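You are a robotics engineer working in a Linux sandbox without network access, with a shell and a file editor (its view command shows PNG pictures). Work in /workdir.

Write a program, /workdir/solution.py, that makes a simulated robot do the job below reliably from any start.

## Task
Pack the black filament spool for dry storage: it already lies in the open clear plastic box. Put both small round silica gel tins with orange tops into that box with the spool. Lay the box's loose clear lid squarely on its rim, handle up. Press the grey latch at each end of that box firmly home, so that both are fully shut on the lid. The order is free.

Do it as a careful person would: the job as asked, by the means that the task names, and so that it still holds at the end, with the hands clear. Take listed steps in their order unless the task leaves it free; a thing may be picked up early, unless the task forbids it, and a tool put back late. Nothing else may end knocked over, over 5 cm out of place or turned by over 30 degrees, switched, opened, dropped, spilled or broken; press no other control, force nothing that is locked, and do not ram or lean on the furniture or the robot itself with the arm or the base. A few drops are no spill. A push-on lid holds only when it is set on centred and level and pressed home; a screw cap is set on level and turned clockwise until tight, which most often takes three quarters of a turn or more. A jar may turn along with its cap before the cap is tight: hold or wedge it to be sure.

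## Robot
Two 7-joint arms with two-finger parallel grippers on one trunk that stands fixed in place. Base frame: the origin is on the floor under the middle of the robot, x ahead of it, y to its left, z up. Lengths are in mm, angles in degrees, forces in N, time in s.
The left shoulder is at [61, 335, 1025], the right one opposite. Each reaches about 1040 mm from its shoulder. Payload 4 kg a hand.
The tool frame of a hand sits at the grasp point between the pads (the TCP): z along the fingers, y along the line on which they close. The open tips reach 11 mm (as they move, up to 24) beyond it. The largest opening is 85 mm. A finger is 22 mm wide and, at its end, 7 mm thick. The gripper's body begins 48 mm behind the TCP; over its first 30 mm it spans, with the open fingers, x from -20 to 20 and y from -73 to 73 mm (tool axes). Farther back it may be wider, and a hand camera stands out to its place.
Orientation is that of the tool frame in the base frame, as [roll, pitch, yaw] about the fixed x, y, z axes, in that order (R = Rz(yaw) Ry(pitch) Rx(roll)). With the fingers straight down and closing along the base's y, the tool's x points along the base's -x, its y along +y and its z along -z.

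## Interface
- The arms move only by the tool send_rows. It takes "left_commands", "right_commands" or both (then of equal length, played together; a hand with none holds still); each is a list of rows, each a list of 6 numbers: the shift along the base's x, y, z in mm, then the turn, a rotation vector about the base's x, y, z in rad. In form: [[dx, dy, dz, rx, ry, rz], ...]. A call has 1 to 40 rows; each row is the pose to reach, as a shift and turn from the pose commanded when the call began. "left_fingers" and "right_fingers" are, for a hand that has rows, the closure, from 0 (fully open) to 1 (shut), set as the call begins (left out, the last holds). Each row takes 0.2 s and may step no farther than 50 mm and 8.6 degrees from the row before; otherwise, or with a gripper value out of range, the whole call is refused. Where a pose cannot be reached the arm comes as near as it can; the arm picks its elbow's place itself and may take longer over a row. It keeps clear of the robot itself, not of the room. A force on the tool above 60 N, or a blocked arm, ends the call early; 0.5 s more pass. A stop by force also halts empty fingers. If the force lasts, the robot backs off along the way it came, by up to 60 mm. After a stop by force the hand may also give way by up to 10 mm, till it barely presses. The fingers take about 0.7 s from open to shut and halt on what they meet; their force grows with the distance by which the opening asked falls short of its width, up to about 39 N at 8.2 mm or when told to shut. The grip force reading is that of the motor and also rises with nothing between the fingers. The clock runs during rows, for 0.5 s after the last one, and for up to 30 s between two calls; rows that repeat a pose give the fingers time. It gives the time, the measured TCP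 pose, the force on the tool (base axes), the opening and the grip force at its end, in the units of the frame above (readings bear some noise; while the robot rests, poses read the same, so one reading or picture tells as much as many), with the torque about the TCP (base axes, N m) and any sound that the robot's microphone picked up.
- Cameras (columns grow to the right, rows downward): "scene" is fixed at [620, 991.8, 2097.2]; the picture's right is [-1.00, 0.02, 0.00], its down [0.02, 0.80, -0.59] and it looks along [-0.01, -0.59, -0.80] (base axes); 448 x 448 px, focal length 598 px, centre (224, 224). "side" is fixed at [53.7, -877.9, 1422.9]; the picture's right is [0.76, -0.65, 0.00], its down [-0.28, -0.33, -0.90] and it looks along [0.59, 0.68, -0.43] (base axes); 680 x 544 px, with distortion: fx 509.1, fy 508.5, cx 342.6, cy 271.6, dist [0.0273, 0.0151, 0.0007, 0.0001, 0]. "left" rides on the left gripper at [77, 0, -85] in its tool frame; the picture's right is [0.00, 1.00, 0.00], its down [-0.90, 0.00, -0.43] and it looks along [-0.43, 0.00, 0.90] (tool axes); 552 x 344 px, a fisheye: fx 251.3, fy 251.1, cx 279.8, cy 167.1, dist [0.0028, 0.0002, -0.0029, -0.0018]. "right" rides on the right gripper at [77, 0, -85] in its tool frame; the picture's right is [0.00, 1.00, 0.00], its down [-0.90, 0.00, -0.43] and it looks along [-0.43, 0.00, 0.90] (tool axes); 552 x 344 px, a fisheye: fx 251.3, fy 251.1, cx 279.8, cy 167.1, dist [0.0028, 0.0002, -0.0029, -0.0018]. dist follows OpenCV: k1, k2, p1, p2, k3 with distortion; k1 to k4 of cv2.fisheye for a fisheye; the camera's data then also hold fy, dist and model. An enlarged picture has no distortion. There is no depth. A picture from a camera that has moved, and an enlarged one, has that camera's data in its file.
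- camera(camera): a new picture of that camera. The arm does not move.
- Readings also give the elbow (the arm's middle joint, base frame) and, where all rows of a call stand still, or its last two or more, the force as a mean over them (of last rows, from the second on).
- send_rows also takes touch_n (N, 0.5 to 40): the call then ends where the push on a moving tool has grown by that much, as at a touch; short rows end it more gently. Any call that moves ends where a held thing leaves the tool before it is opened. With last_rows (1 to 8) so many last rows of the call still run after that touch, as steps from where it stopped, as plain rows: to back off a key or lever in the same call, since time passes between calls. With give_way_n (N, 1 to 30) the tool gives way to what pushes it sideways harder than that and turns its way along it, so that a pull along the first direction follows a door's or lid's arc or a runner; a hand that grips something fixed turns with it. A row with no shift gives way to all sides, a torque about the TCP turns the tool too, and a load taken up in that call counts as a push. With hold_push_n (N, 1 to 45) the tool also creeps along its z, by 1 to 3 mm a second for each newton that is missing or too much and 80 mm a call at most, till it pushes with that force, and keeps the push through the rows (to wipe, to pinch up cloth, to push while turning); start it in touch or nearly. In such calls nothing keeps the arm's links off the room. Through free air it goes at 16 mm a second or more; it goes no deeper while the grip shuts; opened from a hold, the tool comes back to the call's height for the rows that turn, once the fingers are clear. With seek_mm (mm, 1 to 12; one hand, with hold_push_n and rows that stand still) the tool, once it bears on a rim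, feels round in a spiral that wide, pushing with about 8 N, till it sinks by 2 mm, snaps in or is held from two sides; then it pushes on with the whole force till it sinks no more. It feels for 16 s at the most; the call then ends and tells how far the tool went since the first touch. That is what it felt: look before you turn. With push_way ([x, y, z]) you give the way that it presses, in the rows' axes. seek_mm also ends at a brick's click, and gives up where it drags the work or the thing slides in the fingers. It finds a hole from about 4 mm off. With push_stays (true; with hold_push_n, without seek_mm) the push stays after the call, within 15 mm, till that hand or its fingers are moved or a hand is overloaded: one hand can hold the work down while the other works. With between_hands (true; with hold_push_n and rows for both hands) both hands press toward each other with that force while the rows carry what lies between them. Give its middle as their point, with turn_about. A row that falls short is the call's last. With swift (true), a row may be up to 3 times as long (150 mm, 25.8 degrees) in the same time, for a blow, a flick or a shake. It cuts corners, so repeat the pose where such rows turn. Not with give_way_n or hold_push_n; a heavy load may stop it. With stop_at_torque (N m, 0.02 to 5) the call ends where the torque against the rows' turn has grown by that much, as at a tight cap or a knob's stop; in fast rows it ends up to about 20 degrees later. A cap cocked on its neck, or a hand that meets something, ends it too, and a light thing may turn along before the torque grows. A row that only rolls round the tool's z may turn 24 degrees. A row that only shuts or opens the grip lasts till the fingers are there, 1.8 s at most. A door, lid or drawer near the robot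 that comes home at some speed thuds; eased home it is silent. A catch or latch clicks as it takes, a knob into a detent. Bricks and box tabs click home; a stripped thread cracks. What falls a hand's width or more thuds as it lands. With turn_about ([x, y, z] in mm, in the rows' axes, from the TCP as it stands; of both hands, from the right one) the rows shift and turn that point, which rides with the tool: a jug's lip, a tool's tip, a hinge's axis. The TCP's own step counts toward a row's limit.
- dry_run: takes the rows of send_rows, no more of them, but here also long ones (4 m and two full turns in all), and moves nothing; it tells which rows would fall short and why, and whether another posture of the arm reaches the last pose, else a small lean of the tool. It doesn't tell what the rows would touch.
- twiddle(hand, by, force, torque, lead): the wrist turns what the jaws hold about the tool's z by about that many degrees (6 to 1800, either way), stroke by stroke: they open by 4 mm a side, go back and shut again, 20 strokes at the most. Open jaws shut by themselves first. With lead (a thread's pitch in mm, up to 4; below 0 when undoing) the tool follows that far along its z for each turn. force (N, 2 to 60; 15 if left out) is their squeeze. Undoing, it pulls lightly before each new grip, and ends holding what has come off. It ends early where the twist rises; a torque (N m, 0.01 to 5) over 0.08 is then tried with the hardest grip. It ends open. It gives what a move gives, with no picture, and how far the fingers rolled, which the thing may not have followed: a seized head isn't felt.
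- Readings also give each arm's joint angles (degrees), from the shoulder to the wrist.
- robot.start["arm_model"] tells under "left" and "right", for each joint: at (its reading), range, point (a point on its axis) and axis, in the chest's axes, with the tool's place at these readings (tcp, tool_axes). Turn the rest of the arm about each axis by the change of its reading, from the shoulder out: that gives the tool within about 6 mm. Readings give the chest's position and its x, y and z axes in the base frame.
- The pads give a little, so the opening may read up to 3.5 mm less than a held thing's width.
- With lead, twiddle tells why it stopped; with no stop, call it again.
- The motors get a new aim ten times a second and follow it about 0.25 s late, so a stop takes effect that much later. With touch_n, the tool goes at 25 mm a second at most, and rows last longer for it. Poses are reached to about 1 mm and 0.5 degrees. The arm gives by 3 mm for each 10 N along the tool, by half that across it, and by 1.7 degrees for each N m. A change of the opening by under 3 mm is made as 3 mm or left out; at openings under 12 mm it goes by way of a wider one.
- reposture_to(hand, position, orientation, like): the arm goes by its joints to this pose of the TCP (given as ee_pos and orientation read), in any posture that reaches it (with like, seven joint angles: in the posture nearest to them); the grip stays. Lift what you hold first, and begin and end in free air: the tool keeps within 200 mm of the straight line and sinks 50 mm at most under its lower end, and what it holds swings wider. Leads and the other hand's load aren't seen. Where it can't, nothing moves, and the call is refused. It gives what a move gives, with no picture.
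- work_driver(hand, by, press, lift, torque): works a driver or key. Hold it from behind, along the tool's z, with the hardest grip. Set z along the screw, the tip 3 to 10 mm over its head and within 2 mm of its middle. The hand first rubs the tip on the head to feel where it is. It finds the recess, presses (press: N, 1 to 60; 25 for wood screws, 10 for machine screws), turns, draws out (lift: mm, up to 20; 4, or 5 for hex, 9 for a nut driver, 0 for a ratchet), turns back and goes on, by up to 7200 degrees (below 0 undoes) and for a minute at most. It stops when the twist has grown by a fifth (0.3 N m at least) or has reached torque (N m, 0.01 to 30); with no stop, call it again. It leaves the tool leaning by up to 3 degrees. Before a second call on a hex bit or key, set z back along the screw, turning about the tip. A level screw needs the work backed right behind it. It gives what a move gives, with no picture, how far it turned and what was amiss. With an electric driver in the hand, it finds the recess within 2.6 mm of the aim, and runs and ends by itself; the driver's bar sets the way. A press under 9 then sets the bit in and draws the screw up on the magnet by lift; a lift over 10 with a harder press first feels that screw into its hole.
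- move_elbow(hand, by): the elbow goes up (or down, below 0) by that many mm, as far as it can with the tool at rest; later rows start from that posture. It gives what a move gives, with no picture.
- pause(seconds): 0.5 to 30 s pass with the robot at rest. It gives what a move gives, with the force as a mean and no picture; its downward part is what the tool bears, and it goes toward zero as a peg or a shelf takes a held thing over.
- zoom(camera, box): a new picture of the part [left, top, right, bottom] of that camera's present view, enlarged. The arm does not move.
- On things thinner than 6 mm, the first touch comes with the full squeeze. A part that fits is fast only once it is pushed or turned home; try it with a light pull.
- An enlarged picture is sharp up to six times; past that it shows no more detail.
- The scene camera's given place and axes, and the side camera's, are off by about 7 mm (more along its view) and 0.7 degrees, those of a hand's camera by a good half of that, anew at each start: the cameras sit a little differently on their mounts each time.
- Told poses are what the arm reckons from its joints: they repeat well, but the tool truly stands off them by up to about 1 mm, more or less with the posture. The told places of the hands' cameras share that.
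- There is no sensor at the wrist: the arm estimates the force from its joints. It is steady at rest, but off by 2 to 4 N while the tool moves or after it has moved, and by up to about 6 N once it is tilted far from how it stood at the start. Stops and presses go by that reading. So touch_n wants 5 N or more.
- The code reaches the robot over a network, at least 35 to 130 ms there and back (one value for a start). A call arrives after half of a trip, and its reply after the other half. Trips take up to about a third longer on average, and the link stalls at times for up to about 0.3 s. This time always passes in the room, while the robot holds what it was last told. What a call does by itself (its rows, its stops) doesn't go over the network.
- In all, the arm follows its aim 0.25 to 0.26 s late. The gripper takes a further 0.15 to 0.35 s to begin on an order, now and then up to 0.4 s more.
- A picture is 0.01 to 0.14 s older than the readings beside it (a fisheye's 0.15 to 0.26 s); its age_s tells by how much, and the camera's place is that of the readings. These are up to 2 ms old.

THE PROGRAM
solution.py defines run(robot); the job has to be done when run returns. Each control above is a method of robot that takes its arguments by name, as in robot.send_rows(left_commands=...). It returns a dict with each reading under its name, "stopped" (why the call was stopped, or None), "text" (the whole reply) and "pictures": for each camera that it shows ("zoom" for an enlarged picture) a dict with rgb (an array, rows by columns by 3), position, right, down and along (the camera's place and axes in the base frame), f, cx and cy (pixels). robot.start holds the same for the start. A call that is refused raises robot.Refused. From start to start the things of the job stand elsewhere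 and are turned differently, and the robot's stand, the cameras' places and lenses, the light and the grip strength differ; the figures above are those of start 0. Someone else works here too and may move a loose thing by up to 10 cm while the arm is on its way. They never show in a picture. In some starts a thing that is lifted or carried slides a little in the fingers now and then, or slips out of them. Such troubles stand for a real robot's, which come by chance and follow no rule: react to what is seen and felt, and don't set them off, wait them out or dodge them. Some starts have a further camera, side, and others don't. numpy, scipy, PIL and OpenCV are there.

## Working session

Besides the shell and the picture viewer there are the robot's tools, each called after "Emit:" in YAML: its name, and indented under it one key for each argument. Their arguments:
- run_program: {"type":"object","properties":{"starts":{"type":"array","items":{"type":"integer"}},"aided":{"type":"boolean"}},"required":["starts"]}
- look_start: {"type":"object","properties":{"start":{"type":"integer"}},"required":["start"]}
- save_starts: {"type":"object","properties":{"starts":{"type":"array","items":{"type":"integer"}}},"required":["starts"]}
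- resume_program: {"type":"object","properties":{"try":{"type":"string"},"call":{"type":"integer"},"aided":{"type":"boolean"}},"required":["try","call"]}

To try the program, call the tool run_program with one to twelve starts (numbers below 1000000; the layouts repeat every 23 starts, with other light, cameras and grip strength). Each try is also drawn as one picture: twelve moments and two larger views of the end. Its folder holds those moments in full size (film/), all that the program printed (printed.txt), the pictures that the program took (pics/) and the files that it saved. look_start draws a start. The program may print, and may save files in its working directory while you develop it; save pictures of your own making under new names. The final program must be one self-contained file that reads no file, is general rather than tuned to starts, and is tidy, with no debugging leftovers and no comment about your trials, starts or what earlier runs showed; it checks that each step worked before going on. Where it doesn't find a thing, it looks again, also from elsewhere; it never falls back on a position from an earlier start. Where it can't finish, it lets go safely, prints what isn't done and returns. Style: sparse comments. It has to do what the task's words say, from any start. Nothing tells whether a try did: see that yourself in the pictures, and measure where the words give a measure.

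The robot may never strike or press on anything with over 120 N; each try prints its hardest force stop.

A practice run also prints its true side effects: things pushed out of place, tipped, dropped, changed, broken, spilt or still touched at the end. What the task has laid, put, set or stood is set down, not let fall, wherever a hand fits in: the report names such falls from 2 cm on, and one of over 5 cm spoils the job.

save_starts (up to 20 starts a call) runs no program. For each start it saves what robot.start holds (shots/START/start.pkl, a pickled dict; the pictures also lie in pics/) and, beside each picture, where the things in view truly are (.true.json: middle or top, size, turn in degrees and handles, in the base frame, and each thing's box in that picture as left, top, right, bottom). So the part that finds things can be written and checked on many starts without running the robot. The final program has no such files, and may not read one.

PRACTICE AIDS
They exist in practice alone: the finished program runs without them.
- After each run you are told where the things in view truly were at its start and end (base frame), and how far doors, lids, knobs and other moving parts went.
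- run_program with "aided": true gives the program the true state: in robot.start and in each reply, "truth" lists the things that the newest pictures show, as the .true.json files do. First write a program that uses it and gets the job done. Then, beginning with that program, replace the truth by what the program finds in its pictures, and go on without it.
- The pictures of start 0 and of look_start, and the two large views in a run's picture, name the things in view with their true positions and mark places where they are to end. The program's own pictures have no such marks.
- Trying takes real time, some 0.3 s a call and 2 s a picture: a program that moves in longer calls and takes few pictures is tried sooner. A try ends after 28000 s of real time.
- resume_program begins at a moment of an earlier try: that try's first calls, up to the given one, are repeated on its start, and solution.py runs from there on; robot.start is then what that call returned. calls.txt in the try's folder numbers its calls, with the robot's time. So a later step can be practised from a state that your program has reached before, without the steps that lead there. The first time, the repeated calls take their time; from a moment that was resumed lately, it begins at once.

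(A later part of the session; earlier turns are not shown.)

```bash
cd /workdir/dev; ls; wc -l parts/*; cat build.py; cat parts/a_geom.py parts/c_motion.py
```

```text
brief.py
build.py
callof.py
common.py
data.py
e1.py
e2.py
e3.py
e4.py
e5.py
e_lever.py
e_rev.py
e_seat.py
e_slip.py
ed.py
exp.sh
fake.py
full.py
h_lid.py
h_tin.py
h_tin2.py
h_tin3.py
harness.py
kin.py
lib0.py
log.txt
looks.json
looks.py
m.png
m1.png
m_left_0.png
m_left_1.png
m_right_0.png
m_right_1.png
m_scene_0.png
m_scene_1.png
m_side_0.png
m_side_1.png
meas.py
mont.py
mounts_fit.pkl
mounts_tin.pkl
o0.txt
o1.txt
ov.py
parts
parts_aided
parts_v1
sino.py
t_c0.py
t_c1.py
t_c2.py
t_fing.py
t_fing2.py
t_grey.py
t_h1.py
t_h2.py
t_ik.py
t_ik2.py
t_l1.py
t_l2.py
t_l3.py
t_l4.py
t_l5.py
t_l6.py
t_l7.py
t_l8.py
t_l9.py
t_latchpic.py
t_lay.py
t_mount.py
t_plan.py
t_shape.py
t_tin.py
t_tin2.py
t_tin3.py
t_tin4.py
t_tin5.py
t_tin6.py
t_v1.py
t_v2.py
t_v3.py
tomo.py
tri.py
vlib.py
  126 parts/a_geom.py
   44 parts/b_aided.py
  146 parts/b_eyes.py
  308 parts/b_vision.py
  327 parts/c_motion.py
  500 parts/d_job.py
   37 parts/z_debug.py
 1488 total
import sys
s=''.join(open(f'/workdir/dev/parts/{n}.py').read() for n in ('a_geom','b_vision','b_eyes','c_motion','d_job'))
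s=s.replace('\n\n\n\n','\n\n\n').replace('\n\ndef slab_distance','\n\n\ndef slab_distance').replace('\n\n\n\n','\n\n\n')
if 'clean' in sys.argv: s=''.join(l for l in s.splitlines(True) if not l.rstrip().endswith('# DEBUG'))
else:
    s+=open('/workdir/dev/parts/z_debug.py').read()
    for f in sys.argv[1:]: s+=open(f).read()
open('/workdir/solution.py','w').write(s)
"""Puts both silica gel tins into the storage box, lays the lid on and presses both latches home."""
import itertools

import cv2
import numpy as np
from scipy.linalg import block_diag
from scipy.ndimage import gaussian_filter1d, minimum_filter, minimum_filter1d
from scipy.spatial.transform import Rotation

# Box frame: origin under its middle, x across, y along. Lid frame: likewise, with the handle at -y.
DESK = 740.0
BOX_HALF = np.array([166.5, 244.0])
FLOOR_HALF = np.array([142.5, 215.0])
RIM, FLOOR = 240.0, 4.0
PIVOT_Y, PIVOT_Z, LATCH_HALF, LATCH_OPEN = 252.0, 200.0, 85.5, 70.0
LID_HALF = np.array([171.5, 249.0])
SKIRT, LID_TOP = 12.0, 15.0
HANDLE_Y, HANDLE_Z, POST = -100.0, 43.0, 50.0
TIN_RADIUS, TIN_HEIGHT = 24.0, 22.0
SPOOL_RADIUS, SPOOL_TOP = 100.0, 66.0
TRAVEL = DESK + RIM + 130
UP = np.array([0.0, 0.0, 1.0])
SIDES = ('left', 'right')


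class Trouble(Exception):
    """A step did not work out."""


class Impasse(Trouble):
    """A step found nothing that it could do."""


def pose(position=(0, 0, 0), turn=(0, 0, 0)):
    """A 4x4 pose from a position and a rotation vector in degrees."""
    T = np.eye(4)
    T[:3, :3] = Rotation.from_rotvec(turn, degrees=True).as_matrix()
    T[:3, 3] = position
    return T


def flat(x, y, z, yaw):
    return pose((x, y, z), (0, 0, yaw))


def tool(position, heading, lean, roll=0.0):
    """Fingers down, camera towards the heading, then the tips leant that way and rolled to its left."""
    return (flat(*position, heading) @ pose(turn=(roll, 0, 0)) @ pose(turn=(0, -lean, 0))
            @ np.diag([1.0, -1.0, -1.0, 1.0]))


def shifted(T, by):
    return pose(by) @ T


def raised(T, z):
    return shifted(T, (z - T[2, 3]) * UP)


def drawn_back(T, z):
    """The tool pose drawn back along its fingers to that height."""
    return shifted(T, T[:3, 2] * (z - T[2, 3]) / T[2, 2])


def apply(T, points):
    return np.asarray(points, float) @ T[:3, :3].T + T[:3, 3]


def inverse(T):
    return np.linalg.inv(T)


def yaw_of(T):
    return np.degrees(np.arctan2(T[1, 0], T[0, 0]))


def tilt_of(T):
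    return np.degrees(np.arccos(np.clip(T[2, 2], -1, 1)))


def bearing(v):
    return np.degrees(np.arctan2(v[1], v[0]))


def towards(heading):
    return np.array([np.cos(np.radians(heading)), np.sin(np.radians(heading)), 0.0])


def wrap(angle):
    return (angle + 180.0) % 360.0 - 180.0


def difference(A, B):
    """Shift and rotation vector (rad) from A to B; either may be a stack of poses."""
    turn = B[..., :3, :3] @ np.swapaxes(A[..., :3, :3], -1, -2)
    return B[..., :3, 3] - A[..., :3, 3], Rotation.from_matrix(turn).as_rotvec()


def apart(A, B):
    shift, turn = difference(A, B)
    return np.linalg.norm(shift, axis=-1), np.degrees(np.linalg.norm(turn, axis=-1))


def between(A, B, share):
    shift, turn = difference(A, B)
    T = np.array(A)
    T[..., :3, 3] += share * shift
    T[..., :3, :3] = Rotation.from_rotvec(share * turn).as_matrix() @ A[..., :3, :3]
    return T


def outline(half, z=0.0, count=9):
    along = np.linspace(-1, 1, count)
    unit = [(a, s) for s in (-1, 1) for a in along] + [(s, a) for s in (-1, 1) for a in along]
    return np.c_[np.array(unit) * half, np.full(len(unit), z)]


def latch_frame(end, angle):
    """In the box frame: origin on the hinge, y inward and z up the plate of the latch at that end."""
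    return flat(0, end * PIVOT_Y, PIVOT_Z, 90 * (end + 1)) @ pose(turn=(angle, 0, 0))


BACK = pose((0, 0, -50))
CAMERA_LEAN = 25.4
CAMERA = pose((77, 0, -85), (0, -CAMERA_LEAN, 0)) @ pose(turn=(0, 0, 90))


def slab_distance(offsets):
    """Signed distance to a block, from a point's offsets beyond each pair of its faces."""
    d = np.stack(offsets, -1)
    return np.linalg.norm(np.maximum(d, 0), axis=-1) + np.minimum(d.max(-1), 0)


class Obstacles:
    """Distances to the box, to its latches and to upright cylinders (x, y, radius, top)."""

    def __init__(self, box, cylinders=(), lidded=False, latches=(-1, 1)):
        self.to_box, self.cylinders, self.lidded, self.latches = inverse(box), cylinders, lidded, latches

    def __call__(self, points):
        x, y, z = np.moveaxis(apply(self.to_box, points), -1, 0)
        height = np.clip(z / RIM, 0, 1)
        wall = np.maximum(abs(x) - FLOOR_HALF[0] - 14 * height, abs(y) - FLOOR_HALF[1] - 19 * height)
        if self.lidded:
            near = [slab_distance([wall - 4, z - RIM]), slab_distance([abs(x) - 55, abs(y) - 105, abs(z - RIM) - 38]),
                    slab_distance([abs(x) - LID_HALF[0], abs(y) - LID_HALF[1], abs(z - RIM + 5) - 17])]
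        else:
            near = [slab_distance([abs(wall) - 4, z - RIM]), slab_distance([abs(wall - 3) - 7, abs(z - RIM + 11) - 11])]
        near += [slab_distance([abs(x) - LATCH_HALF, abs(end * y - PIVOT_Y - 25) - 29, abs(z - PIVOT_Z - 16) - 20])
                 for end in self.latches]
        near += [slab_distance([np.hypot(points[..., 0] - cx, points[..., 1] - cy) - radius, points[..., 2] - top])
                 for cx, cy, radius, top in self.cylinders]
        return np.min(near, axis=0)

    def chair(self, points, shoulder):
        """Distance to the space in front of the desk, beyond the left shoulder, where the chair stands."""
        x, y, z = np.moveaxis(apply(self.to_box, points), -1, 0)
        lane = apply(self.to_box, abs(shoulder))[1] + 95
        return slab_distance([x + 560, lane - y, z - 500])


def hand_balls(opening):
    """Balls (x, y, z, radius) in the tool frame that cover the wrist and the gripper."""
    balls = [(0, 0, z, 41) for z in (-270, -235, -200, -165, -135)]
    balls += [(0, 0, -108, 39), (0, 0, -68, 23), (80, 0, -97, 21), (-42, 0, -96, 19), (-42, 0, -119, 19)]
    for s in (-1, 1):
        pad = s * (opening / 2 + 4)
        balls += [(56, s * 28, -155, 23), (0, s * 54, -85, 21), (0, s * (opening / 2 + 22), -45, 19),
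                  (0, s * 30, -60, 21), (0, s * (opening / 2 + 16), -20, 15)]
        balls += [(x, pad, z, 6) for x in (-6, 6) for z in (-5, 5, 15)]
    return np.array(balls, float)


def hand_clearance(poses, opening, obstacles):
    balls = hand_balls(opening)
    centres = np.einsum('...ij,bj->...bi', poses[..., :3, :3], balls[:, :3]) + poses[..., None, :3, 3]
    return (obstacles(centres) - balls[:, 3]).min(-1)


class Kinematics:
    """One arm's model, evaluated for many postures at once."""

    def __init__(self, start, side):
        model = start['arm_model'][side]
        chest, axes = np.array(start['chest position']), np.array(start['chest axes'])
        self.zero = np.array(model['at'])
        self.low, self.high = np.array(model['range']).T
        self.points = np.array(model['point']) @ axes + chest
        self.axes = np.array(model['axis']) @ axes
        self.axes /= np.linalg.norm(self.axes, axis=1)[:, None]
        self.cross = np.array([np.cross(np.eye(3), a) for a in self.axes])
        self.tcp = np.array(model['tcp']) @ axes + chest
        self.turn = Rotation.from_matrix((np.array(model['tool_axes']) @ axes).T).as_matrix()
        self.shoulder = self.points[1]
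        self.hand_length = np.linalg.norm(self.tcp - self.points[5])
        self.upper, self.lower = np.linalg.norm(np.diff(self.points[[1, 3, 5]], axis=0), axis=1)

    def forward(self, q):
        angles = np.radians(q - self.zero)[..., None, None]
        turns = np.eye(3) + np.sin(angles) * self.cross + (1 - np.cos(angles)) * (self.cross @ self.cross)
        R, t = np.tile(np.eye(3), (len(q), 1, 1)), np.zeros((len(q), 3))
        points, axes = [], []
        for i in range(7):
            points.append(R @ self.points[i] + t)
            axes.append(R @ self.axes[i])
            R = R @ turns[:, i]
            t = points[-1] - R @ self.points[i]
        T = np.tile(np.eye(4), (len(q), 1, 1))
        T[:, :3, :3], T[:, :3, 3] = R @ self.turn, R @ self.tcp + t
        return T, np.stack(points, 1), np.stack(axes, 1)

    def approach(self, q, goals, rounds, elbows=None):
        """Follows the goals with the least joint motion, as the arm does; also gives the error left."""
        for _ in range(rounds):
            T, points, axes = self.forward(q)
            shift, turn = difference(T, goals)
            error = np.c_[shift, 300 * turn]
            J = np.concatenate([np.cross(axes, T[:, None, :3, 3] - points), 300 * axes], 2)
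            if elbows is not None:
                error = np.c_[error, elbows - points[:, 3]]
                J = np.concatenate([J, np.cross(axes, points[:, 3:4] - points) * (np.arange(7) < 3)[:, None]], 2)
            step = np.linalg.solve(J @ np.swapaxes(J, 1, 2) + 100 * np.eye(7), J @ error[..., None])[..., 0]
            step /= np.maximum(1, abs(step).max(1) / 0.35)[:, None]
            q = q + np.degrees(step)
        return q, np.linalg.norm(error, axis=1), points

    def stretch(self, poses):
        """How far the wrist is from the shoulder, as a share of the arm's length."""
        wrist = poses[..., :3, 3] - self.hand_length * poses[..., :3, 2]
        return np.linalg.norm(wrist - self.shoulder, axis=-1) / (self.upper + self.lower)

    def margin(self, q):
        return np.minimum(q - self.low, self.high - q).min(1)

    def postures(self, goals):
        """Several elbow-up postures for each goal: their joint angles and which goal each belongs to."""
        swivels = np.radians(np.arange(-75, 76, 18.75))
        owner = np.repeat(np.arange(len(goals)), len(swivels))
        swivel = np.tile(swivels, len(goals))[:, None]
        line = goals[owner, :3, 3] - self.hand_length * goals[owner, :3, 2] - self.shoulder
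        length = np.linalg.norm(line, axis=1, keepdims=True)
        sideways = np.cross(line, UP)
        sideways /= np.linalg.norm(sideways, axis=1, keepdims=True)
        along = (length ** 2 + self.upper ** 2 - self.lower ** 2) / (2 * length)
        elbows = along * line / length + np.sqrt(np.maximum(self.upper ** 2 - along ** 2, 0)) * (
            np.cos(swivel) * np.cross(sideways, line / length) + np.sin(swivel) * sideways)
        q = np.tile([0.0, 35, 0, 75, 0, 60, 0], (len(owner), 1))
        now = self.forward(q[:1])[1][0, 5] - self.shoulder
        q[:, 0] = wrap(bearing(line.T) - bearing(now)) * np.sign(self.axes[0, 2])
        q = self.approach(q, goals[owner], 22, self.shoulder + elbows)[0]
        flipped = q * (1, 1, 1, 1, 1, -1, 1) + (0, 0, 0, 0, 180, 0, 180)
        owner = np.tile(owner, 2)
        q, error, _ = self.approach(wrap(np.r_[q, flipped]), goals[owner], 5)
        good = (error < 1) & (self.margin(q) > 4)
        return q[good], owner[good]

    def rate(self, q, paths, obstacles):
        """The cost of following each path from its posture; infinite where that fails or comes too near."""
        margin, room, elbow = np.full((3, len(q)), np.inf)
        ok = np.ones(len(q), bool)
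        for k in range(1, paths.shape[1]):
            length, angle = apart(paths[:, k - 1], paths[:, k])
            steps = int(max(length.max() / 35, angle.max() / 7)) + 1
            for i in range(1, steps + 1):
                q, error, points = self.approach(q, between(paths[:, k - 1], paths[:, k], i / steps), 3)
                ok &= error < 3
                margin = np.minimum(margin, self.margin(q))
                links = np.stack([points[:, 3] + s * (points[:, 5] - points[:, 3]) for s in np.linspace(0, 1, 6)], 1)
                room = np.minimum(room, np.minimum(obstacles(links), links[..., 2] - DESK - 100).min(1) - 48)
                upper = np.stack([self.shoulder + s * (points[:, 3] - self.shoulder) for s in np.linspace(0.1, 1, 7)], 1)
                room = np.minimum(room, obstacles.chair(np.concatenate([upper, links], 1), self.shoulder).min(1) - 52)
                twin = links - self.shoulder * (1, -1, 1)
                twin = np.linalg.norm(twin[..., :2], axis=-1) - np.clip(170 + 0.3 * twin[..., 2], 140, 200)
                room = np.minimum(room, twin.min(1))
                elbow = np.minimum(elbow, points[:, 3, 2] - self.shoulder[2])
        cost = np.maximum(0, 25 - margin) + 0.8 * np.maximum(0, 38 - room) + 0.1 * np.maximum(0, 200 - elbow)
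        return np.where(ok & (margin > 4) & (room > 8), cost, np.inf)


class Route:
    """A chain of tool poses, the first of them in free air, with what its maker wants to keep about it."""

    def __init__(self, poses, cost=0.0, **notes):
        self.poses, self.cost, self.posture, self.arm = np.array(poses), cost, None, None
        self.__dict__.update(notes)


def row_poses(start, goals, step):
    """Poses, one a row, that go straight through the goals and ease off at each."""
    chain = []
    for goal in goals:
        length, angle = apart(start, goal)
        count = int(max(length / step, angle / min(7.0, step / 5)) * 1.2) + 1
        shares = np.arange(1, count + 1) / count
        chain += [between(start, goal, s - 0.2 * np.sin(2 * np.pi * s) / (2 * np.pi)) for s in shares]
        start = goal
    return chain


class Drive:
    """Sends rows to the robot and counts the clicks that it hears."""

    def __init__(self, robot):
        self.robot, self.clicks = robot, 0

    def play(self, chains, **extras):
        """Sends each arm along its chain of poses, all at the same time. Tells why they stopped early, if they did."""
        rows = {arm.side + '_commands': [np.r_[difference(arm.aim, T)].tolist() for T in chain] for arm, chain in chains.items()}
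        try:
            reply = self.robot.send_rows(**rows, **extras)
        except self.robot.Refused as refusal:
            raise Trouble(f'a move was refused: {refusal}')
        self.clicks += sum(line.count('click') for line in reply['text'].splitlines() if line.startswith('heard'))
        for arm, chain in chains.items():
            arm.read(reply)
            short = reply['stopped'] or apart(arm.at, chain[-1])[0] > 20
            arm.aim = arm.at if short else chain[-1]
            arm.trail += chain[:np.argmin([sum(apart(arm.aim, T)) for T in chain]) + 1]
        return reply['stopped']


class Arm:
    def __init__(self, drive, side):
        self.drive, self.robot, self.side = drive, drive.robot, side
        self.model = Kinematics(self.robot.start, side)
        self.read(self.robot.start)
        self.aim, self.trail, self.load = self.at, [], None
        self.barred_poses, self.barred_postures = [], []

    def read(self, reply):
        self.at = pose(reply[self.side + '_ee_pos'])
        self.at[:3, :3] = Rotation.from_euler('xyz', reply[self.side + '_orientation'], degrees=True).as_matrix()
        self.joints = np.array(reply[self.side + '_joint angles'], float)
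        self.width = reply[self.side + '_width']
        self.force = np.array(reply.get(self.side + '_mean force') or reply[self.side + '_ft_force'], float)

    def follow(self, chain, opening=None, touch=None):
        extras = {} if touch is None else {'touch_n': touch}
        if opening is not None:
            extras[self.side + '_fingers'] = 1 - opening / 85.0
        for first in range(0, len(chain), 40):
            part = chain[first:first + 40]
            stopped = self.drive.play({self: part}, **extras)
            if stopped and touch and 'left the tool' not in stopped:
                return
            if stopped:
                raise Trouble(f'the {self.side} arm stopped: {stopped}')
            if apart(self.at, part[-1])[0] > 20:
                self.barred_poses.append(part[-1])
                raise Trouble(f'the {self.side} arm fell short of its goal')

    def move(self, *goals, step=40.0, rest=0, opening=None, touch=None):
        """Goes straight through the goals, step mm a row; with touch, only until it meets that force."""
        chain = row_poses(self.aim, goals, step)
        self.follow(chain + (chain or [self.aim])[-1:] * rest, opening, touch)

    def grasp(self, width, opening):
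        """Shuts the fingers on a thing of about that width; they open again if it isn't there."""
        self.move(rest=6, opening=0)
        note('grasp', self.width, self.at, self.force)  # DEBUG
        if abs(self.width - width) > 4:
            self.move(rest=6, opening=opening)
            raise Trouble(f'the {self.side} hand missed its grip')
        self.load = (len(self.trail), self.width, opening)

    def release(self, opening):
        self.move(rest=6, opening=opening)
        self.trail, self.load = [], None

    def retrace(self, mark):
        trail, self.trail = self.trail[mark:], self.trail[:mark]
        chain = [T for T, before in zip(trail[::-1], [self.aim, *trail[::-1]]) if sum(apart(before, T)) > 0.5]
        self.follow(row_poses(self.aim, chain[:1], 10) + chain[1:])
        del self.trail[mark:]

    def put_back(self, mark, width):
        self.move(rest=4)
        if abs(self.width - width) < 3:
            self.retrace(mark - 1)
        else:
            self.trail = [self.aim @ BACK]

    def withdraw(self):
        """Puts back what the hand still holds, lets go, and leaves by the way it came."""
        steps = [lambda: self.retrace(0), self.rise]
        if self.load:
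            mark, width, opening = self.load
            steps[:0] = [lambda: self.put_back(mark, width), lambda: self.move(rest=6, opening=opening)]
        for step in steps:
            try:
                step()
            except Trouble as trouble:
                print(f'While backing off, {trouble}.')
        self.trail, self.load = [], None

    def rise(self):
        """Goes up to travelling height, and towards the shoulder as far as the arm's length asks."""
        if self.aim[2, 3] < TRAVEL - 5:
            goal = raised(self.aim, TRAVEL)
            back = towards(bearing(self.model.shoulder - goal[:3, 3]))
            goals = [shifted(goal, d * back) for d in range(0, 300, 20)]
            self.move(next((T for T in goals if self.model.stretch(T) < 0.97), goal))

    def best_route(self, routes, obstacles):
        """The cheapest route that the arm can follow, from its present posture or from a new one."""
        routes = [r for r in routes if abs(self.model.stretch(r.poses) - 0.67).max() < 0.318]
        for route, T in itertools.product(routes, self.barred_poses):
            length, angle = apart(route.poses, T)
            route.cost += 60 * np.any((length < 40) & (angle < 25))
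        routes, best = sorted(routes, key=lambda r: r.cost), Route([], np.inf)
        for first in range(0, min(len(routes), 120), 24):
            batch = routes[first:first + 24]
            if best.cost < batch[0].cost + 25:
                break
            paths, base = np.array([[self.aim, *r.poses] for r in batch]), np.array([r.cost for r in batch])
            costs = base + self.model.rate(np.tile(self.joints, (len(batch), 1)), paths, obstacles)
            options = [(costs.min(), costs.argmin(), None)]
            q, owner = self.model.postures(paths[:, 1]) if costs.min() > base[0] + 8 else ([], [])
            if len(q):
                paths[:, 0] = paths[:, 1]
                costs = base[owner] + self.model.rate(q, paths[owner], obstacles) + 6 + 0.04 * abs(q - self.joints).max(1)
                for posture in self.barred_postures:
                    costs += 50 * (abs(q - posture).max(1) < 25)
                options.append((costs.min(), owner[costs.argmin()], q[costs.argmin()]))
            for cost, index, posture in options:
                if cost < best.cost:
                    best = Route(**{**batch[index].__dict__, 'cost': cost, 'posture': posture, 'arm': self})
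        return best if np.isfinite(best.cost) else None

    def begin(self, route, opening=None):
        """Goes to the first pose of a route, from where its trail starts."""
        T = route.poses[0]
        self.rise()
        try:
            if route.posture is not None:
                self.reposture(T, route.posture)
            self.move(T, rest=3, opening=opening)
        finally:
            self.trail = [self.aim]

    def reposture(self, T, joints):
        try:
            reply = self.robot.reposture_to(
                hand=self.side, position=T[:3, 3].tolist(), like=joints.tolist(),
                orientation=Rotation.from_matrix(T[:3, :3]).as_euler('xyz', degrees=True).tolist())
            self.read(reply)
            stopped = reply['stopped']
            self.aim = self.at if stopped else T
        except self.robot.Refused as refusal:
            stopped = refusal
        if stopped:
            self.barred_postures.append(joints)
            raise Trouble(f'the {self.side} arm could not change its posture: {stopped}')
```

```bash
cd /workdir/dev; cat parts/d_job.py
```

```text
TIN_OPENING, TIN_RELEASE, LID_OPENING, SLIDE_OPENING, HANDLE_WIDTH = 74, 62, 24, 36, 9


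def tip_depth(lean, opening):
    """How far the fingers' lowest corner lies under the tool point."""
    reach = 26.5 - 14 * (opening / 85.0) ** 2.5
    return reach * np.cos(np.radians(lean)) + 12 * abs(np.sin(np.radians(lean)))


def way_out(T, slant, rise):
    """The tool pose that much higher: up to slant mm of it along the fingers, the rest straight up."""
    return raised(drawn_back(T, T[2, 3] + min(rise, slant)), T[2, 3] + rise)


def pinch(slope, swing, upper):
    """In the lid's frame: one finger under the handle and one over it, reaching in from the short end."""
    T = pose(turn=(-slope, 0, 0)) @ pose(turn=(0, 0, -swing)) @ pose(turn=(-90, 0, 0)) @ pose(turn=(0, 0, 90 * (upper + 1)))
    return shifted(T, (-np.clip(1.2 * swing, -20, 20), HANDLE_Y, HANDLE_Z) - 8 * T[:3, 2])


def cheapest(routes):
    return min((r for r in routes if r), key=lambda r: r.cost, default=None)


class Job:
    def __init__(self, robot):
        self.drive, self.eyes = Drive(robot), Eyes(robot)
        self.arms = [Arm(self.drive, side) for side in SIDES]
        self.lidded = self.seated = self.pressed = self.troubled = False
        self.stands, self.layings = [], 0

    def front(self):
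        """The least x in the box's frame at which a thing is known to stand on the desk."""
        return min([apply(inverse(self.eyes.box), place)[0] for place in self.stands] + [-FLOOR_HALF[0]])

    def obstacles(self, tins=()):
        things = [(*t[:2], TIN_RADIUS, t[2] + TIN_HEIGHT / 2) for t in tins]
        if self.eyes.spool is not None:
            things.append((*self.eyes.spool[:2], SPOOL_RADIUS, DESK + SPOOL_TOP))
        return Obstacles(self.eyes.box, things, self.lidded)

    def nearest(self, point):
        return min(self.arms, key=lambda arm: np.linalg.norm(point - arm.model.shoulder))

    def begin(self, route, opening, load=((0, 0, 0),)):
        """Takes the other hand out of the way of the route and of a load, given in the tool's frame, then starts on it."""
        worker, arm = route.arm, self.arms[route.arm is self.arms[0]]
        chain = [worker.aim, *route.poses]
        chain = [between(A, B, k / 4) for A, B in zip(chain, chain[1:]) for k in range(1, 5)]
        wrists = np.array([apply(T, (0, 0, -worker.model.hand_length)) for T in chain])
        points = np.concatenate([apply(T, [(0, 0, -140), *load]) for T in chain]
                                + [wrists + s * (worker.model.shoulder + 250 * UP - wrists) for s in (0, 0.25, 0.5)])

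        def room(T):
            return np.linalg.norm(apply(T, [(0, 0, -d) for d in (0, 100, 200, 290)])[:, None] - points, axis=-1).min()

        if room(arm.aim) < 250:
            shoulder = arm.model.shoulder
            places = [tool((*(shoulder + radius * towards(np.sign(shoulder[1]) * turn))[:2], TRAVEL + 80), heading, 10)
                      for radius in (340, 440, 540) for turn in (0, 20, 40, 60) for heading in range(0, 360, 60)]
            way = arm.best_route([Route([T], max(0, 290 - room(T)) + apart(arm.aim, T)[0] / 80 + apart(arm.aim, T)[1] / 30)
                                  for T in places], self.obstacles())
            note('park', arm.side, way and (way.poses[0], room(way.poses[0]), way.posture))  # DEBUG
            if way:
                arm.begin(way)
        worker.begin(route, opening)

    def views(self, arm, target, distance, turns=(0,)):
        """Pictures of the target from about that distance, one for each turn from the arm's line that can be reached."""
        line, views = bearing(target - arm.model.shoulder), []
        for turn in turns:
            routes = []
            for scale, slant, share in itertools.product((1, 0.85, 1.15), (0, 12, 24, 36, 48), (1, 0.7, 0.4)):
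                heading = line + share * turn
                ray = np.sin(np.radians(slant)) * towards(heading) - np.cos(np.radians(slant)) * UP
                T = tool((0, 0, 0), heading, slant + CAMERA_LEAN - 8)
                T = shifted(T, target - scale * distance * ray - apply(T, CAMERA[:3, 3]))
                if T[2, 3] > TRAVEL - 40:
                    routes.append(Route([T], 40 * abs(scale - 1) + slant / 3 + (1 - share) * abs(turn) / 2))
            route = arm.best_route(routes, self.obstacles())
            note('view', arm.side, target, turn, route and (route.poses[0], route.cost, route.posture))  # DEBUG
            if route:
                self.begin(route, 85)
                views.append(self.eyes.look(arm.side, arm.width))
        return views

    def study_box(self, arm=None):
        """Finds the open box and measures it with a hand's camera. Gives the pictures."""
        eyes = self.eyes
        for eyes.box in eyes.box_guesses():
            viewer = arm or self.nearest(eyes.box[:3, 3])
            views = self.views(viewer, apply(eyes.box, RIM * UP), 400)
            box, score = eyes.sight_box(views[0], eyes.box[:3, 3], 220) if views else (None, 0.0)
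            if score > 0.3:
                eyes.box = box
                if viewer.side not in eyes.calibrated:
                    views += self.views(viewer, apply(box, RIM * UP), 400, (-45, 45))
                if eyes.fit_box(views, viewer.side):
                    return views
        eyes.box = None
        raise Trouble('the box was not found')

    def survey_tins(self):
        """The tins that can be found, inside the box and outside it."""
        eyes, seen = self.eyes, []
        eyes.tins = []
        for view in self.study_box():
            eyes.add_tins(view, eyes.box[:3, 3], 650)
        guesses = eyes.tin_guesses()
        while len(eyes.tins) < 2 and (guess := next(guesses, None)) is not None:
            if all(np.linalg.norm(guess - place) > 45 for place in seen + [tin for tin, _ in eyes.tins]):
                seen.append(guess)
                for view in self.views(self.nearest(guess), guess, 480):
                    eyes.add_tins(view, guess, 300)
        return [tin for tin, _ in eyes.tins]

    def tin_routes(self, arm, tin, others, spots):
        """Ways to carry the tin to one of the spots, each given with a cost of its own."""
        obstacles, routes, packing = self.obstacles(others), [], self.eyes.in_box(spots[0][0])
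        line, foot = bearing(tin - arm.model.shoulder), tin - TIN_HEIGHT / 2 * UP

        def shafts(bases, headings, grip, slant, opening, wanted):
            """The grip at each base and heading, and the cost of going out: slant mm along the fingers, then up."""
            turns = np.array([flat(0, 0, 0, h) for h in headings])
            rises = np.r_[0, 20, np.linspace(45, TRAVEL - 30 - bases[0][2] - grip[2, 3], 10)]
            shaft = np.array([way_out(grip, slant, z) for z in rises])
            poses = np.array([pose(base) for base in bases])[:, None, None] @ (turns[:, None] @ shaft)
            room = hand_clearance(poses, opening, obstacles).min(-1)
            tin_room = obstacles((poses @ inverse(grip) @ (0, 0, TIN_HEIGHT / 2, 1))[..., :3])
            free = ~packing | (tin_room.min(-1) > np.minimum(TIN_RADIUS + 5, tin_room[..., 0] - 2))
            stretch = abs(arm.model.stretch(poses) - 0.68).max(-1)
            costs = 1.5 * np.maximum(0, wanted - room) + 200 * np.maximum(0, stretch - 0.24)
            return poses[:, :, 0], np.where(free & (room > 6) & (stretch < 0.305), costs, np.inf)

        fine, coarse = np.arange(0, 360, 7.5), np.arange(0, 360, 15)
        for lean in (0, 10, 20, 30, 40, 50, 58, -10, -20, -30, -40):
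            grip = tool((-12 * np.sin(np.radians(lean)), 0, tip_depth(lean, 2 * TIN_RADIUS) + 2), 0, lean)
            starts = [(slant, *shafts([foot], fine, grip, slant, TIN_OPENING, 20)) for slant in ((0, 35, 70) if lean else (0,))]
            if not any(np.isfinite(costs).any() for _, _, costs in starts):
                continue
            tip = (lean - np.clip(lean, -25, 30)) * packing
            edge = np.array([np.sign(tip) * TIN_RADIUS, 0, 0])
            setting = pose(edge, (0, tip, 0)) @ pose(-edge) @ grip
            places, place_costs = shafts([s for s, _ in spots], coarse, setting, np.inf, TIN_RELEASE, 25)
            place_costs += np.array([cost for _, cost in spots])[:, None]
            for slant, (picks,), (pick_costs,) in starts:
                for pick, heading, cost in zip(picks, fine, pick_costs):
                    costs = cost + place_costs + abs(wrap(coarse - heading)) / 20
                    for k in np.argsort(costs.min(0))[:7:2]:
                        if not np.isfinite(costs[:, k].min()):
                            break
                        place = places[costs[:, k].argmin(), k]
                        lifted = way_out(pick, slant * packing, max(35, slant * packing))
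                        up = raised(lifted, DESK + RIM + 60) if packing else lifted
                        across = drawn_back(place, up[2, 3])
                        if packing or hand_clearance(np.array(row_poses(up, [across], 25)), 50, obstacles).min() > 8:
                            down = [way_out(pick, slant, z) for z in (TRAVEL - 30 - pick[2, 3], 70, 35, 0)]
                            routes.append(Route(down + [shifted(pick, 5 * UP), lifted, up, across, place, drawn_back(place, TRAVEL - 30)],
                                                costs[:, k].min() + abs(wrap(heading - line)) / 25 + abs(lean - 15) / 5
                                                + slant / 5 + abs(tip) / 4 + 30 * (arm is not self.nearest(tin))))
        return routes

    def tin_plan(self, tin, others, spots):
        obstacles = self.obstacles(others)
        spots = [(s, cost) for s, cost in spots if obstacles(s + 10 * UP) > TIN_RADIUS + 20]
        return cheapest(arm.best_route(self.tin_routes(arm, tin, others, spots), obstacles) for arm in self.arms if spots)

    def tin_route(self, tin, others):
        """Into the box; where that is awkward, along the desk's front to a place from which it is easier."""
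        eyes = self.eyes
        grid = [apply(eyes.box, (x, y, FLOOR)) for x in range(-75, 101, 25) for y in range(-150, 151, 25)]
        spots = [(s, 0 if any(map(eyes.in_box, others)) else 20 - np.linalg.norm(s - eyes.spool) / 12) for s in grid]
        direct = self.tin_plan(tin, others, spots)
        if direct and direct.cost < 70:
            return direct
        stops = []
        for y in range(-200, 401, 100):
            stop = apply(eyes.box, (self.front(), y, 0))
            onward = self.tin_plan(stop + TIN_HEIGHT / 2 * UP, others, spots)
            if onward and onward.cost < 55:
                stops.append((stop, onward.cost + np.linalg.norm(stop - tin) / 20))
        relay = self.tin_plan(tin, others, stops)
        return direct if direct and (not relay or relay.cost > direct.cost + 30) else relay

    def move_tin(self, route, tin):
        eyes, arm = self.eyes, route.arm
        note('tin route', arm.side, route.cost, route.posture, [(T, 180 - tilt_of(T)) for T in route.poses[[3, -2]]])  # DEBUG
        self.begin(route, TIN_OPENING)
        if eyes.follow_box() is not None:
            raise Trouble('the box was moved')
        _, near, *ends, across, place, out = route.poses
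        arm.move(near, rest=3)
        shifts = [seen - tin for seen, _ in eyes.sight_tins(eyes.look(arm.side, arm.width), tin, 60, 0.15)]
        if not shifts or np.linalg.norm(shifts[0]) > 12:
            raise Trouble('the tin is not where it was seen')
        near, nearer, pick, loose, lifted, up = (shifted(T, shifts[0]) for T in (near, *ends))
        arm.move(near, nearer, pick, step=10, touch=12)
        if arm.at[2, 3] > pick[2, 3] + 5:
            raise Trouble('the fingers met something on their way to the tin')
        arm.grasp(2 * TIN_RADIUS - 1, TIN_OPENING)
        arm.move(loose, lifted, step=10)
        arm.move(up, across, step=30, rest=2)
        motion = eyes.follow_box() if eyes.in_box(place[:3, 3]) else None
        if motion is not None:
            across, place, out = motion @ np.array([across, place, out])
        arm.move(across, drawn_back(place, min(across[2, 3], place[2, 3] + 25)), step=30)
        arm.move(shifted(place, -UP), step=5, touch=8)
        note('placed', arm.width, arm.at[:3, 3] - place[:3, 3], arm.force)  # DEBUG
        if arm.at[2, 3] > place[2, 3] + 15:
            raise Trouble('something is in the way of the tin')
        arm.release(TIN_RELEASE)
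        arm.move(drawn_back(place, place[2, 3] + 90), out, step=30)

    def pack_tins(self):
        """Moves a tin that is still outside. Tells whether both were seen in the box."""
        tins = self.survey_tins()
        outside = [k for k, tin in enumerate(tins) if not self.eyes.in_box(tin)]
        self.stands += [tins[k] for k in outside]
        for k in sorted(outside, key=lambda k: -abs(apply(inverse(self.eyes.box), tins[k])[1])):
            route = self.tin_route(tins[k], tins[:k] + tins[k + 1:])
            if route:
                self.move_tin(route, tins[k])
                return False
        if outside or len(tins) < 2:
            raise Impasse('a tin is out of reach' if outside else 'a tin was not found')
        return True

    def find_lid(self):
        """Finds the lid on the desk and measures it from above, with the hand that is to take it."""
        eyes = self.eyes
        for guess in eyes.lid_guesses():
            arm = self.nearest(guess)
            if arm.side not in eyes.calibrated:
                self.study_box(arm)
            views = self.views(arm, guess, 480)
            lid, score = eyes.sight_lid(views[0], guess, 250) if views else (None, 0.0)
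            if score > 0.3 and eyes.fit_lid(views + self.views(arm, lid[:3, 3], 480, (30,)), lid):
                return
        eyes.lid = None
        raise Impasse('the lid was not found')

    def check_lid(self, arm):
        """Makes sure from where the hand now is that the lid has not been moved."""
        eyes = self.eyes
        view = eyes.look(arm.side, arm.width)
        lid, score = eyes.sight_lid(view, eyes.lid[:3, 3], 130)
        if score > match(view, lid_blocks(), refine([view], lid_blocks(), eyes.lid), 450) + 0.05 and offset(eyes.lid, lid) > 10:
            eyes.lid = lid
            raise Trouble('the lid was moved')

    def lid_gap(self, lid):
        """How far the lid is from the box and its latches, seen from above."""
        x, y = apply(inverse(self.eyes.box) @ lid, outline(LID_HALF, count=21))[:, :2].T
        return min(slab_distance([abs(x) - BOX_HALF[0], abs(y) - BOX_HALF[1]]).min(),
                   slab_distance([abs(x) - LATCH_HALF, abs(y) - PIVOT_Y - 54]).min())

    def lid_turn(self):
        """The turn that would bring the lid's handle to the desk's front."""
        return wrap(yaw_of(self.eyes.box) - 90 - yaw_of(self.eyes.lid))

    def slide_routes(self, arm):
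        """Ways to slide the lid beside the box with its handle to the front; it is turned where its corners are free."""
        box, lid, obstacles, routes = self.eyes.box, self.eyes.lid, self.obstacles(), []
        y = np.sign(apply(inverse(box), lid[:3, 3])[1]) * (FLOOR_HALF[1] + 20 + np.hypot(*LID_HALF))
        turn, out, home = self.lid_turn(), self.front() + 65, self.front() + 180
        turns = [(turn, 1), (turn - 360 * np.sign(turn), 1)] + [(turn, share) for share in (0.5, 0.3) if abs(turn) > 90]
        for (angle, share), lean, roll in itertools.product(turns, (0, 15, 30, 42), (90, 270)):
            hold = tool((0, HANDLE_Y, HANDLE_Z + 3), 270, lean) @ flat(0, 0, 0, roll)
            yaws = yaw_of(lid) - yaw_of(box) + np.linspace(0, angle * share, 7)
            stops = [box @ flat(out if abs(turn) > 15 else home, y, 5, yaw) for yaw in yaws]
            last = box @ flat(home if share == 1 else out, y, 5, yaws[-1])
            held = [L @ hold for L in (lid, shifted(lid, 5 * UP), *stops, last)]
            poses = np.array([drawn_back(held[0], TRAVEL - 20), held[0] @ BACK, *held, held[-1] @ BACK])
            column = np.array(row_poses(poses[0], poses[1:], 40))
            if abs(angle) < 225 and hand_clearance(column, SLIDE_OPENING, obstacles).min() > 12:
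                routes.append(Route(poses, lean / 3 + abs(angle) / 20 + 60 * (1 - share)
                                    + 200 * max(0, arm.model.stretch(poses).max() - 0.94), hold=hold))
        return routes

    def slide_lid(self):
        route = cheapest(arm.best_route(self.slide_routes(arm), self.obstacles()) for arm in self.arms)
        if not route:
            raise Impasse('the lid is out of reach')
        arm, (_, near, pick, *slide, _) = route.arm, route.poses
        note('slide route', arm.side, route.cost, route.posture, 180 - tilt_of(pick), list(route.poses))  # DEBUG
        self.begin(route, SLIDE_OPENING)
        self.check_lid(arm)
        self.take_handle(arm, near, pick, SLIDE_OPENING)
        arm.move(*slide, step=10, touch=10)
        note('slid', arm.at, arm.width, arm.force)  # DEBUG
        arm.move(raised(arm.aim, pick[2, 3]), step=3)
        arm.release(SLIDE_OPENING)
        self.eyes.lid = arm.aim @ inverse(route.hold)
        arm.move(arm.aim @ BACK, step=15)
        arm.rise()

    def take_handle(self, arm, near, pick, opening):
        arm.move(shifted(near, 40 * UP))
        arm.move(near, pick, step=8, touch=12, rest=1)
        if apart(arm.at, pick)[0] > 6:
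            raise Trouble('the fingers met something on their way to the handle')
        arm.grasp(HANDLE_WIDTH, opening)

    def lid_routes(self, arm):
        box, lid, obstacles = self.eyes.box, self.eyes.lid, self.obstacles()
        local = apply(inverse(box), lid[:3, 3])
        away = box[:3, 1] * np.sign(local[1]) if abs(local[1]) > BOX_HALF[1] else box[:3, 0] * np.sign(local[0])
        aside = next((d for d in range(0, 150, 10) if self.lid_gap(shifted(lid, d * away)) > 25), 150) * away
        back = -towards(bearing(lid[:3, 3] - arm.model.shoulder))
        back -= away * min(0.0, back @ away)
        carry, routes = DESK + RIM + 55, []
        for swing, upper, flip, pull in itertools.product(range(-50, 51, 10), (1, -1), (0, 180), (20, 70)):
            slope = 26 + 0.0048 * swing ** 2
            hold, reach = pinch(slope, swing, upper), pinch(slope + 4, swing, upper)
            seat = box @ flat(0, 0, RIM - SKIRT, flip)
            lifted = shifted(lid, 22 * UP)
            clear = shifted(lifted, aside + pull * back)
            high, above = raised(clear, carry), raised(seat, carry)
            middle = between(high, above, 0.5)
            middle = shifted(middle, -70 * towards(bearing(middle[:3, 3] - arm.model.shoulder)))
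            if self.lidded:
                clear = high = middle = above = raised(seat, lifted[2, 3])
            near = lid @ reach @ BACK
            poses = np.array([raised(near, TRAVEL - 20), near, lid @ reach]
                             + [L @ hold for L in (lifted, clear, high, middle, above, seat)] + [seat @ reach @ BACK])
            stretch = abs(arm.model.stretch(poses) - 0.68).max()
            from_behind = abs(wrap(bearing(near[:3, 2]) - yaw_of(box))) > 70
            if stretch > 0.3 or (apart(lid, seat)[1] > 90 if self.lidded else from_behind):
                continue
            column = np.array([between(poses[a], poses[a + 1], k / 6) for a in (0, 1, 4) for k in range(7)])
            room = 40 if self.lidded else hand_clearance(column, LID_OPENING, obstacles).min()
            if room > 10:
                routes.append(Route(poses, 0.8 * max(0, 40 - room) + 200 * max(0, stretch - 0.24) + swing ** 2 / 120
                                    + pull / 30 + apart(lid, seat)[1] / 20, hold=hold, reach=reach, lean=(swing, upper, flip)))
        return routes

    def carry_lid(self, route):
        eyes, arm = self.eyes, route.arm
        note('lid route', arm.side, route.cost, route.posture, route.lean, list(route.poses))  # DEBUG
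        self.begin(route, LID_OPENING, apply(inverse(route.hold), outline(LID_HALF - 100, count=3)))
        if not self.lidded:
            self.check_lid(arm)
        if eyes.follow_box() is not None:
            raise Trouble('the box was moved')
        _, near, pick, lifted, *carry, seat, _ = route.poses
        self.take_handle(arm, near, pick, LID_OPENING)
        arm.move(lifted, step=5, rest=2, touch=20)
        if apart(arm.at, lifted)[0] > 8:
            raise Trouble('the lid does not come up')
        self.lidded, self.seated, eyes.lid = True, False, seat @ inverse(route.hold)
        arm.move(*carry, step=20, rest=2)
        motion = eyes.follow_box()
        if motion is not None:
            seat = motion @ seat
            arm.move(motion @ arm.aim, step=15)
        seat = seat @ SPOIL()  # DEBUG
        self.seated = self.seat_lid(arm, seat)
        self.layings, self.drive.clicks = self.layings + 1, 0
        arm.move(arm.aim @ inverse(route.hold) @ route.reach, step=5)
        arm.release(LID_OPENING)
        eyes.lid = arm.aim @ inverse(route.reach)
        arm.move(arm.aim @ BACK, step=15)
        arm.rise()

    def seat_lid(self, arm, seat):
        """Lowers the lid till it touches and rubs it round on the rim. Tells whether its skirt has dropped over."""
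        box = self.eyes.box
        arm.move(shifted(seat, 22 * UP), step=8, rest=2)
        arm.move(shifted(seat, -2 * UP), step=4, touch=7, rest=2)
        note('touched', arm.at[:3, 3] - seat[:3, 3], arm.force)  # DEBUG
        if arm.at[2, 3] > seat[2, 3] + 19:
            raise Trouble('something is in the way of the lid')
        for radius in (8, 12):
            steps = np.arange(40)
            spiral = radius * np.minimum(1, np.minimum((steps + 1) / 10, (39 - steps) / 6))
            chain = [box @ flat(*(r * towards(k * 360 / 13))[:2], 0, r / 8 * np.sin(k * np.pi / 4)) @ inverse(box) @ arm.aim
                     for k, r in enumerate(spiral)]
            self.drive.play({arm: chain}, hold_push_n=6, push_way=[0, 0, -1])
            arm.aim = arm.at
            note('seat', radius, arm.at[:3, 3] - seat[:3, 3], arm.width)  # DEBUG
            if arm.at[2, 3] < seat[2, 3] + 2.5:
                return arm.at[2, 3] > seat[2, 3] - 6
        return False

    def lay_lid(self):
        """Lays the lid on the box or lays it anew; a lid that cannot be taken as it lies is first slid round."""
        if not self.lidded:
            if self.troubled:
                self.study_box()
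            self.find_lid()
        ready = self.lidded or abs(self.lid_turn()) < 55
        route = ready and cheapest(arm.best_route(self.lid_routes(arm), self.obstacles()) for arm in self.arms)
        if route:
            self.carry_lid(route)
        elif self.lidded:
            raise Impasse('the lid is out of reach')
        else:
            self.slide_lid()

    def study_closed_box(self):
        eyes = self.eyes
        arm = self.nearest(apply(eyes.lid, (0, HANDLE_Y, 0)))
        views = self.views(arm, apply(eyes.box, RIM * UP), 400, (30, -30))
        if not views:
            raise Impasse('the box cannot be looked at')
        if self.pressed:
            eyes.box = fit(views, eyes.latches(), eyes.box, 12)
        if not eyes.fit_lid_on_box(views):
            self.lidded, eyes.lid = False, None
            raise Trouble('the lid is not on the box')

    def latch_routes(self, arm, end):
        hinge, routes = self.eyes.box @ latch_frame(end, 0), []
        inward = hinge[:3, 1]
        obstacles = Obstacles(self.eyes.box, lidded=True, latches=())
        for turn, lean, along in itertools.product((0, -15, 15, -30, 30, -42, 42, -52, 52, -62, 62), (56, 64, 72), (0, -35, 35)):
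            T = tool((0, 0, 0), bearing(inward) + turn, lean)
            corners = apply(T, [(11, y, 25) for y in (-8, 8)])
            tip = corners[np.argmax(corners @ inward)]
            arc = [shifted(T, apply(self.eyes.box @ latch_frame(end, a), (along, -2, 37)) - tip)
                   for a in (105, 90, 75, 60, 45, 30, 15, 3)]
            near = shifted(arc[0], -45 * inward - 25 * T[:3, 2])
            poses = np.array([raised(near, TRAVEL - 20), near] + arc)
            stretch = arm.model.stretch(poses).max()
            balls = hand_balls(0)
            balls = balls[balls[:, 2] < -30]
            room = (obstacles(np.array([apply(P, balls[:, :3]) for P in poses])) - balls[:, 3]).min()
            if room > 5:
                routes.append(Route(poses, abs(turn) / 4 + abs(lean - 72) / 5 + abs(along) / 4 + 200 * max(0, stretch - 0.93)
                                    + max(0, 20 - room), inward=inward, end=end))
        return routes

    def press_latches(self):
        """Swings both latches up and presses them home against each other."""
        options = [[arm.best_route(self.latch_routes(arm, end), self.obstacles()) for arm, end in zip(self.arms, ends)]
                   for ends in ((1, -1), (-1, 1))]
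        routes = min((o for o in options if all(o)), key=lambda o: sum(r.cost for r in o), default=None)
        if not routes:
            raise Impasse('the latches are out of reach')
        for route in routes:
            note('latch route', route.arm.side, route.cost, route.posture)  # DEBUG
            route.arm.begin(route, 0)
        if self.eyes.follow_box() is not None:
            raise Trouble('the box was moved')
        for route in routes:
            route.arm.move(route.poses[1])
            route.arm.move(route.poses[2], step=15, rest=3)
            route.idle = route.arm.force
        for route in routes:
            route.arm.move(*route.poses[3:], step=6, rest=3, touch=12)
            self.eyes.angles[route.end], self.pressed = 15, True
        for _ in range(20):
            stopped = self.drive.play({r.arm: [shifted(r.arm.aim, 2 * r.inward)] * 3 for r in routes})
            pushes = [(r.idle - r.arm.force) @ r.inward for r in routes]
            if min(pushes) > 15 or max(pushes) > 25 or stopped:
                break
        note('press', pushes, sum((r.arm.at - r.poses[-1])[:3, 3] @ r.inward for r in routes), self.drive.clicks)  # DEBUG
        self.drive.play({r.arm: [shifted(r.arm.aim, -d * r.inward) for d in (4, 10, 20, 35, 55, 70, 70)] for r in routes})
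        for arm in self.arms:
            arm.trail = []
            arm.rise()

    def close_box(self):
        """Takes the next step towards the shut box. Tells whether both latches have clicked home on the lid."""
        eyes, drive = self.eyes, self.drive
        if self.lidded:
            self.study_closed_box()
        if self.lidded and offset(eyes.box, eyes.lid) < 18 and (self.seated or self.layings > 2) or self.pressed and drive.clicks:
            self.press_latches()
            self.seated = drive.clicks > 0
            return drive.clicks >= 2
        self.lay_lid()
        return False

    def attempt(self, step, times):
        """Repeats a step till it tells that it is done; after trouble the hands back off first."""
        self.troubled, impasses = False, 0
        for _ in range(times):
            try:
                if step():
                    return True
            except Trouble as trouble:
                print(f'{str(trouble).capitalize()}.')
                self.troubled = True
                for arm in self.arms:
                    arm.withdraw()
                impasses += isinstance(trouble, Impasse)
                if impasses == 2:
                    break
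        return False


def run(robot):
    job = Job(robot)
    if not job.attempt(job.pack_tins, 14):
        print('Not done: the tins are not both in the box.')
    if job.eyes.box is None or not job.attempt(job.close_box, 14):
        print('Not done: ' + ('' if job.seated else 'the lid does not lie squarely on the box, and ') + 'the latches are not both shut.')
```

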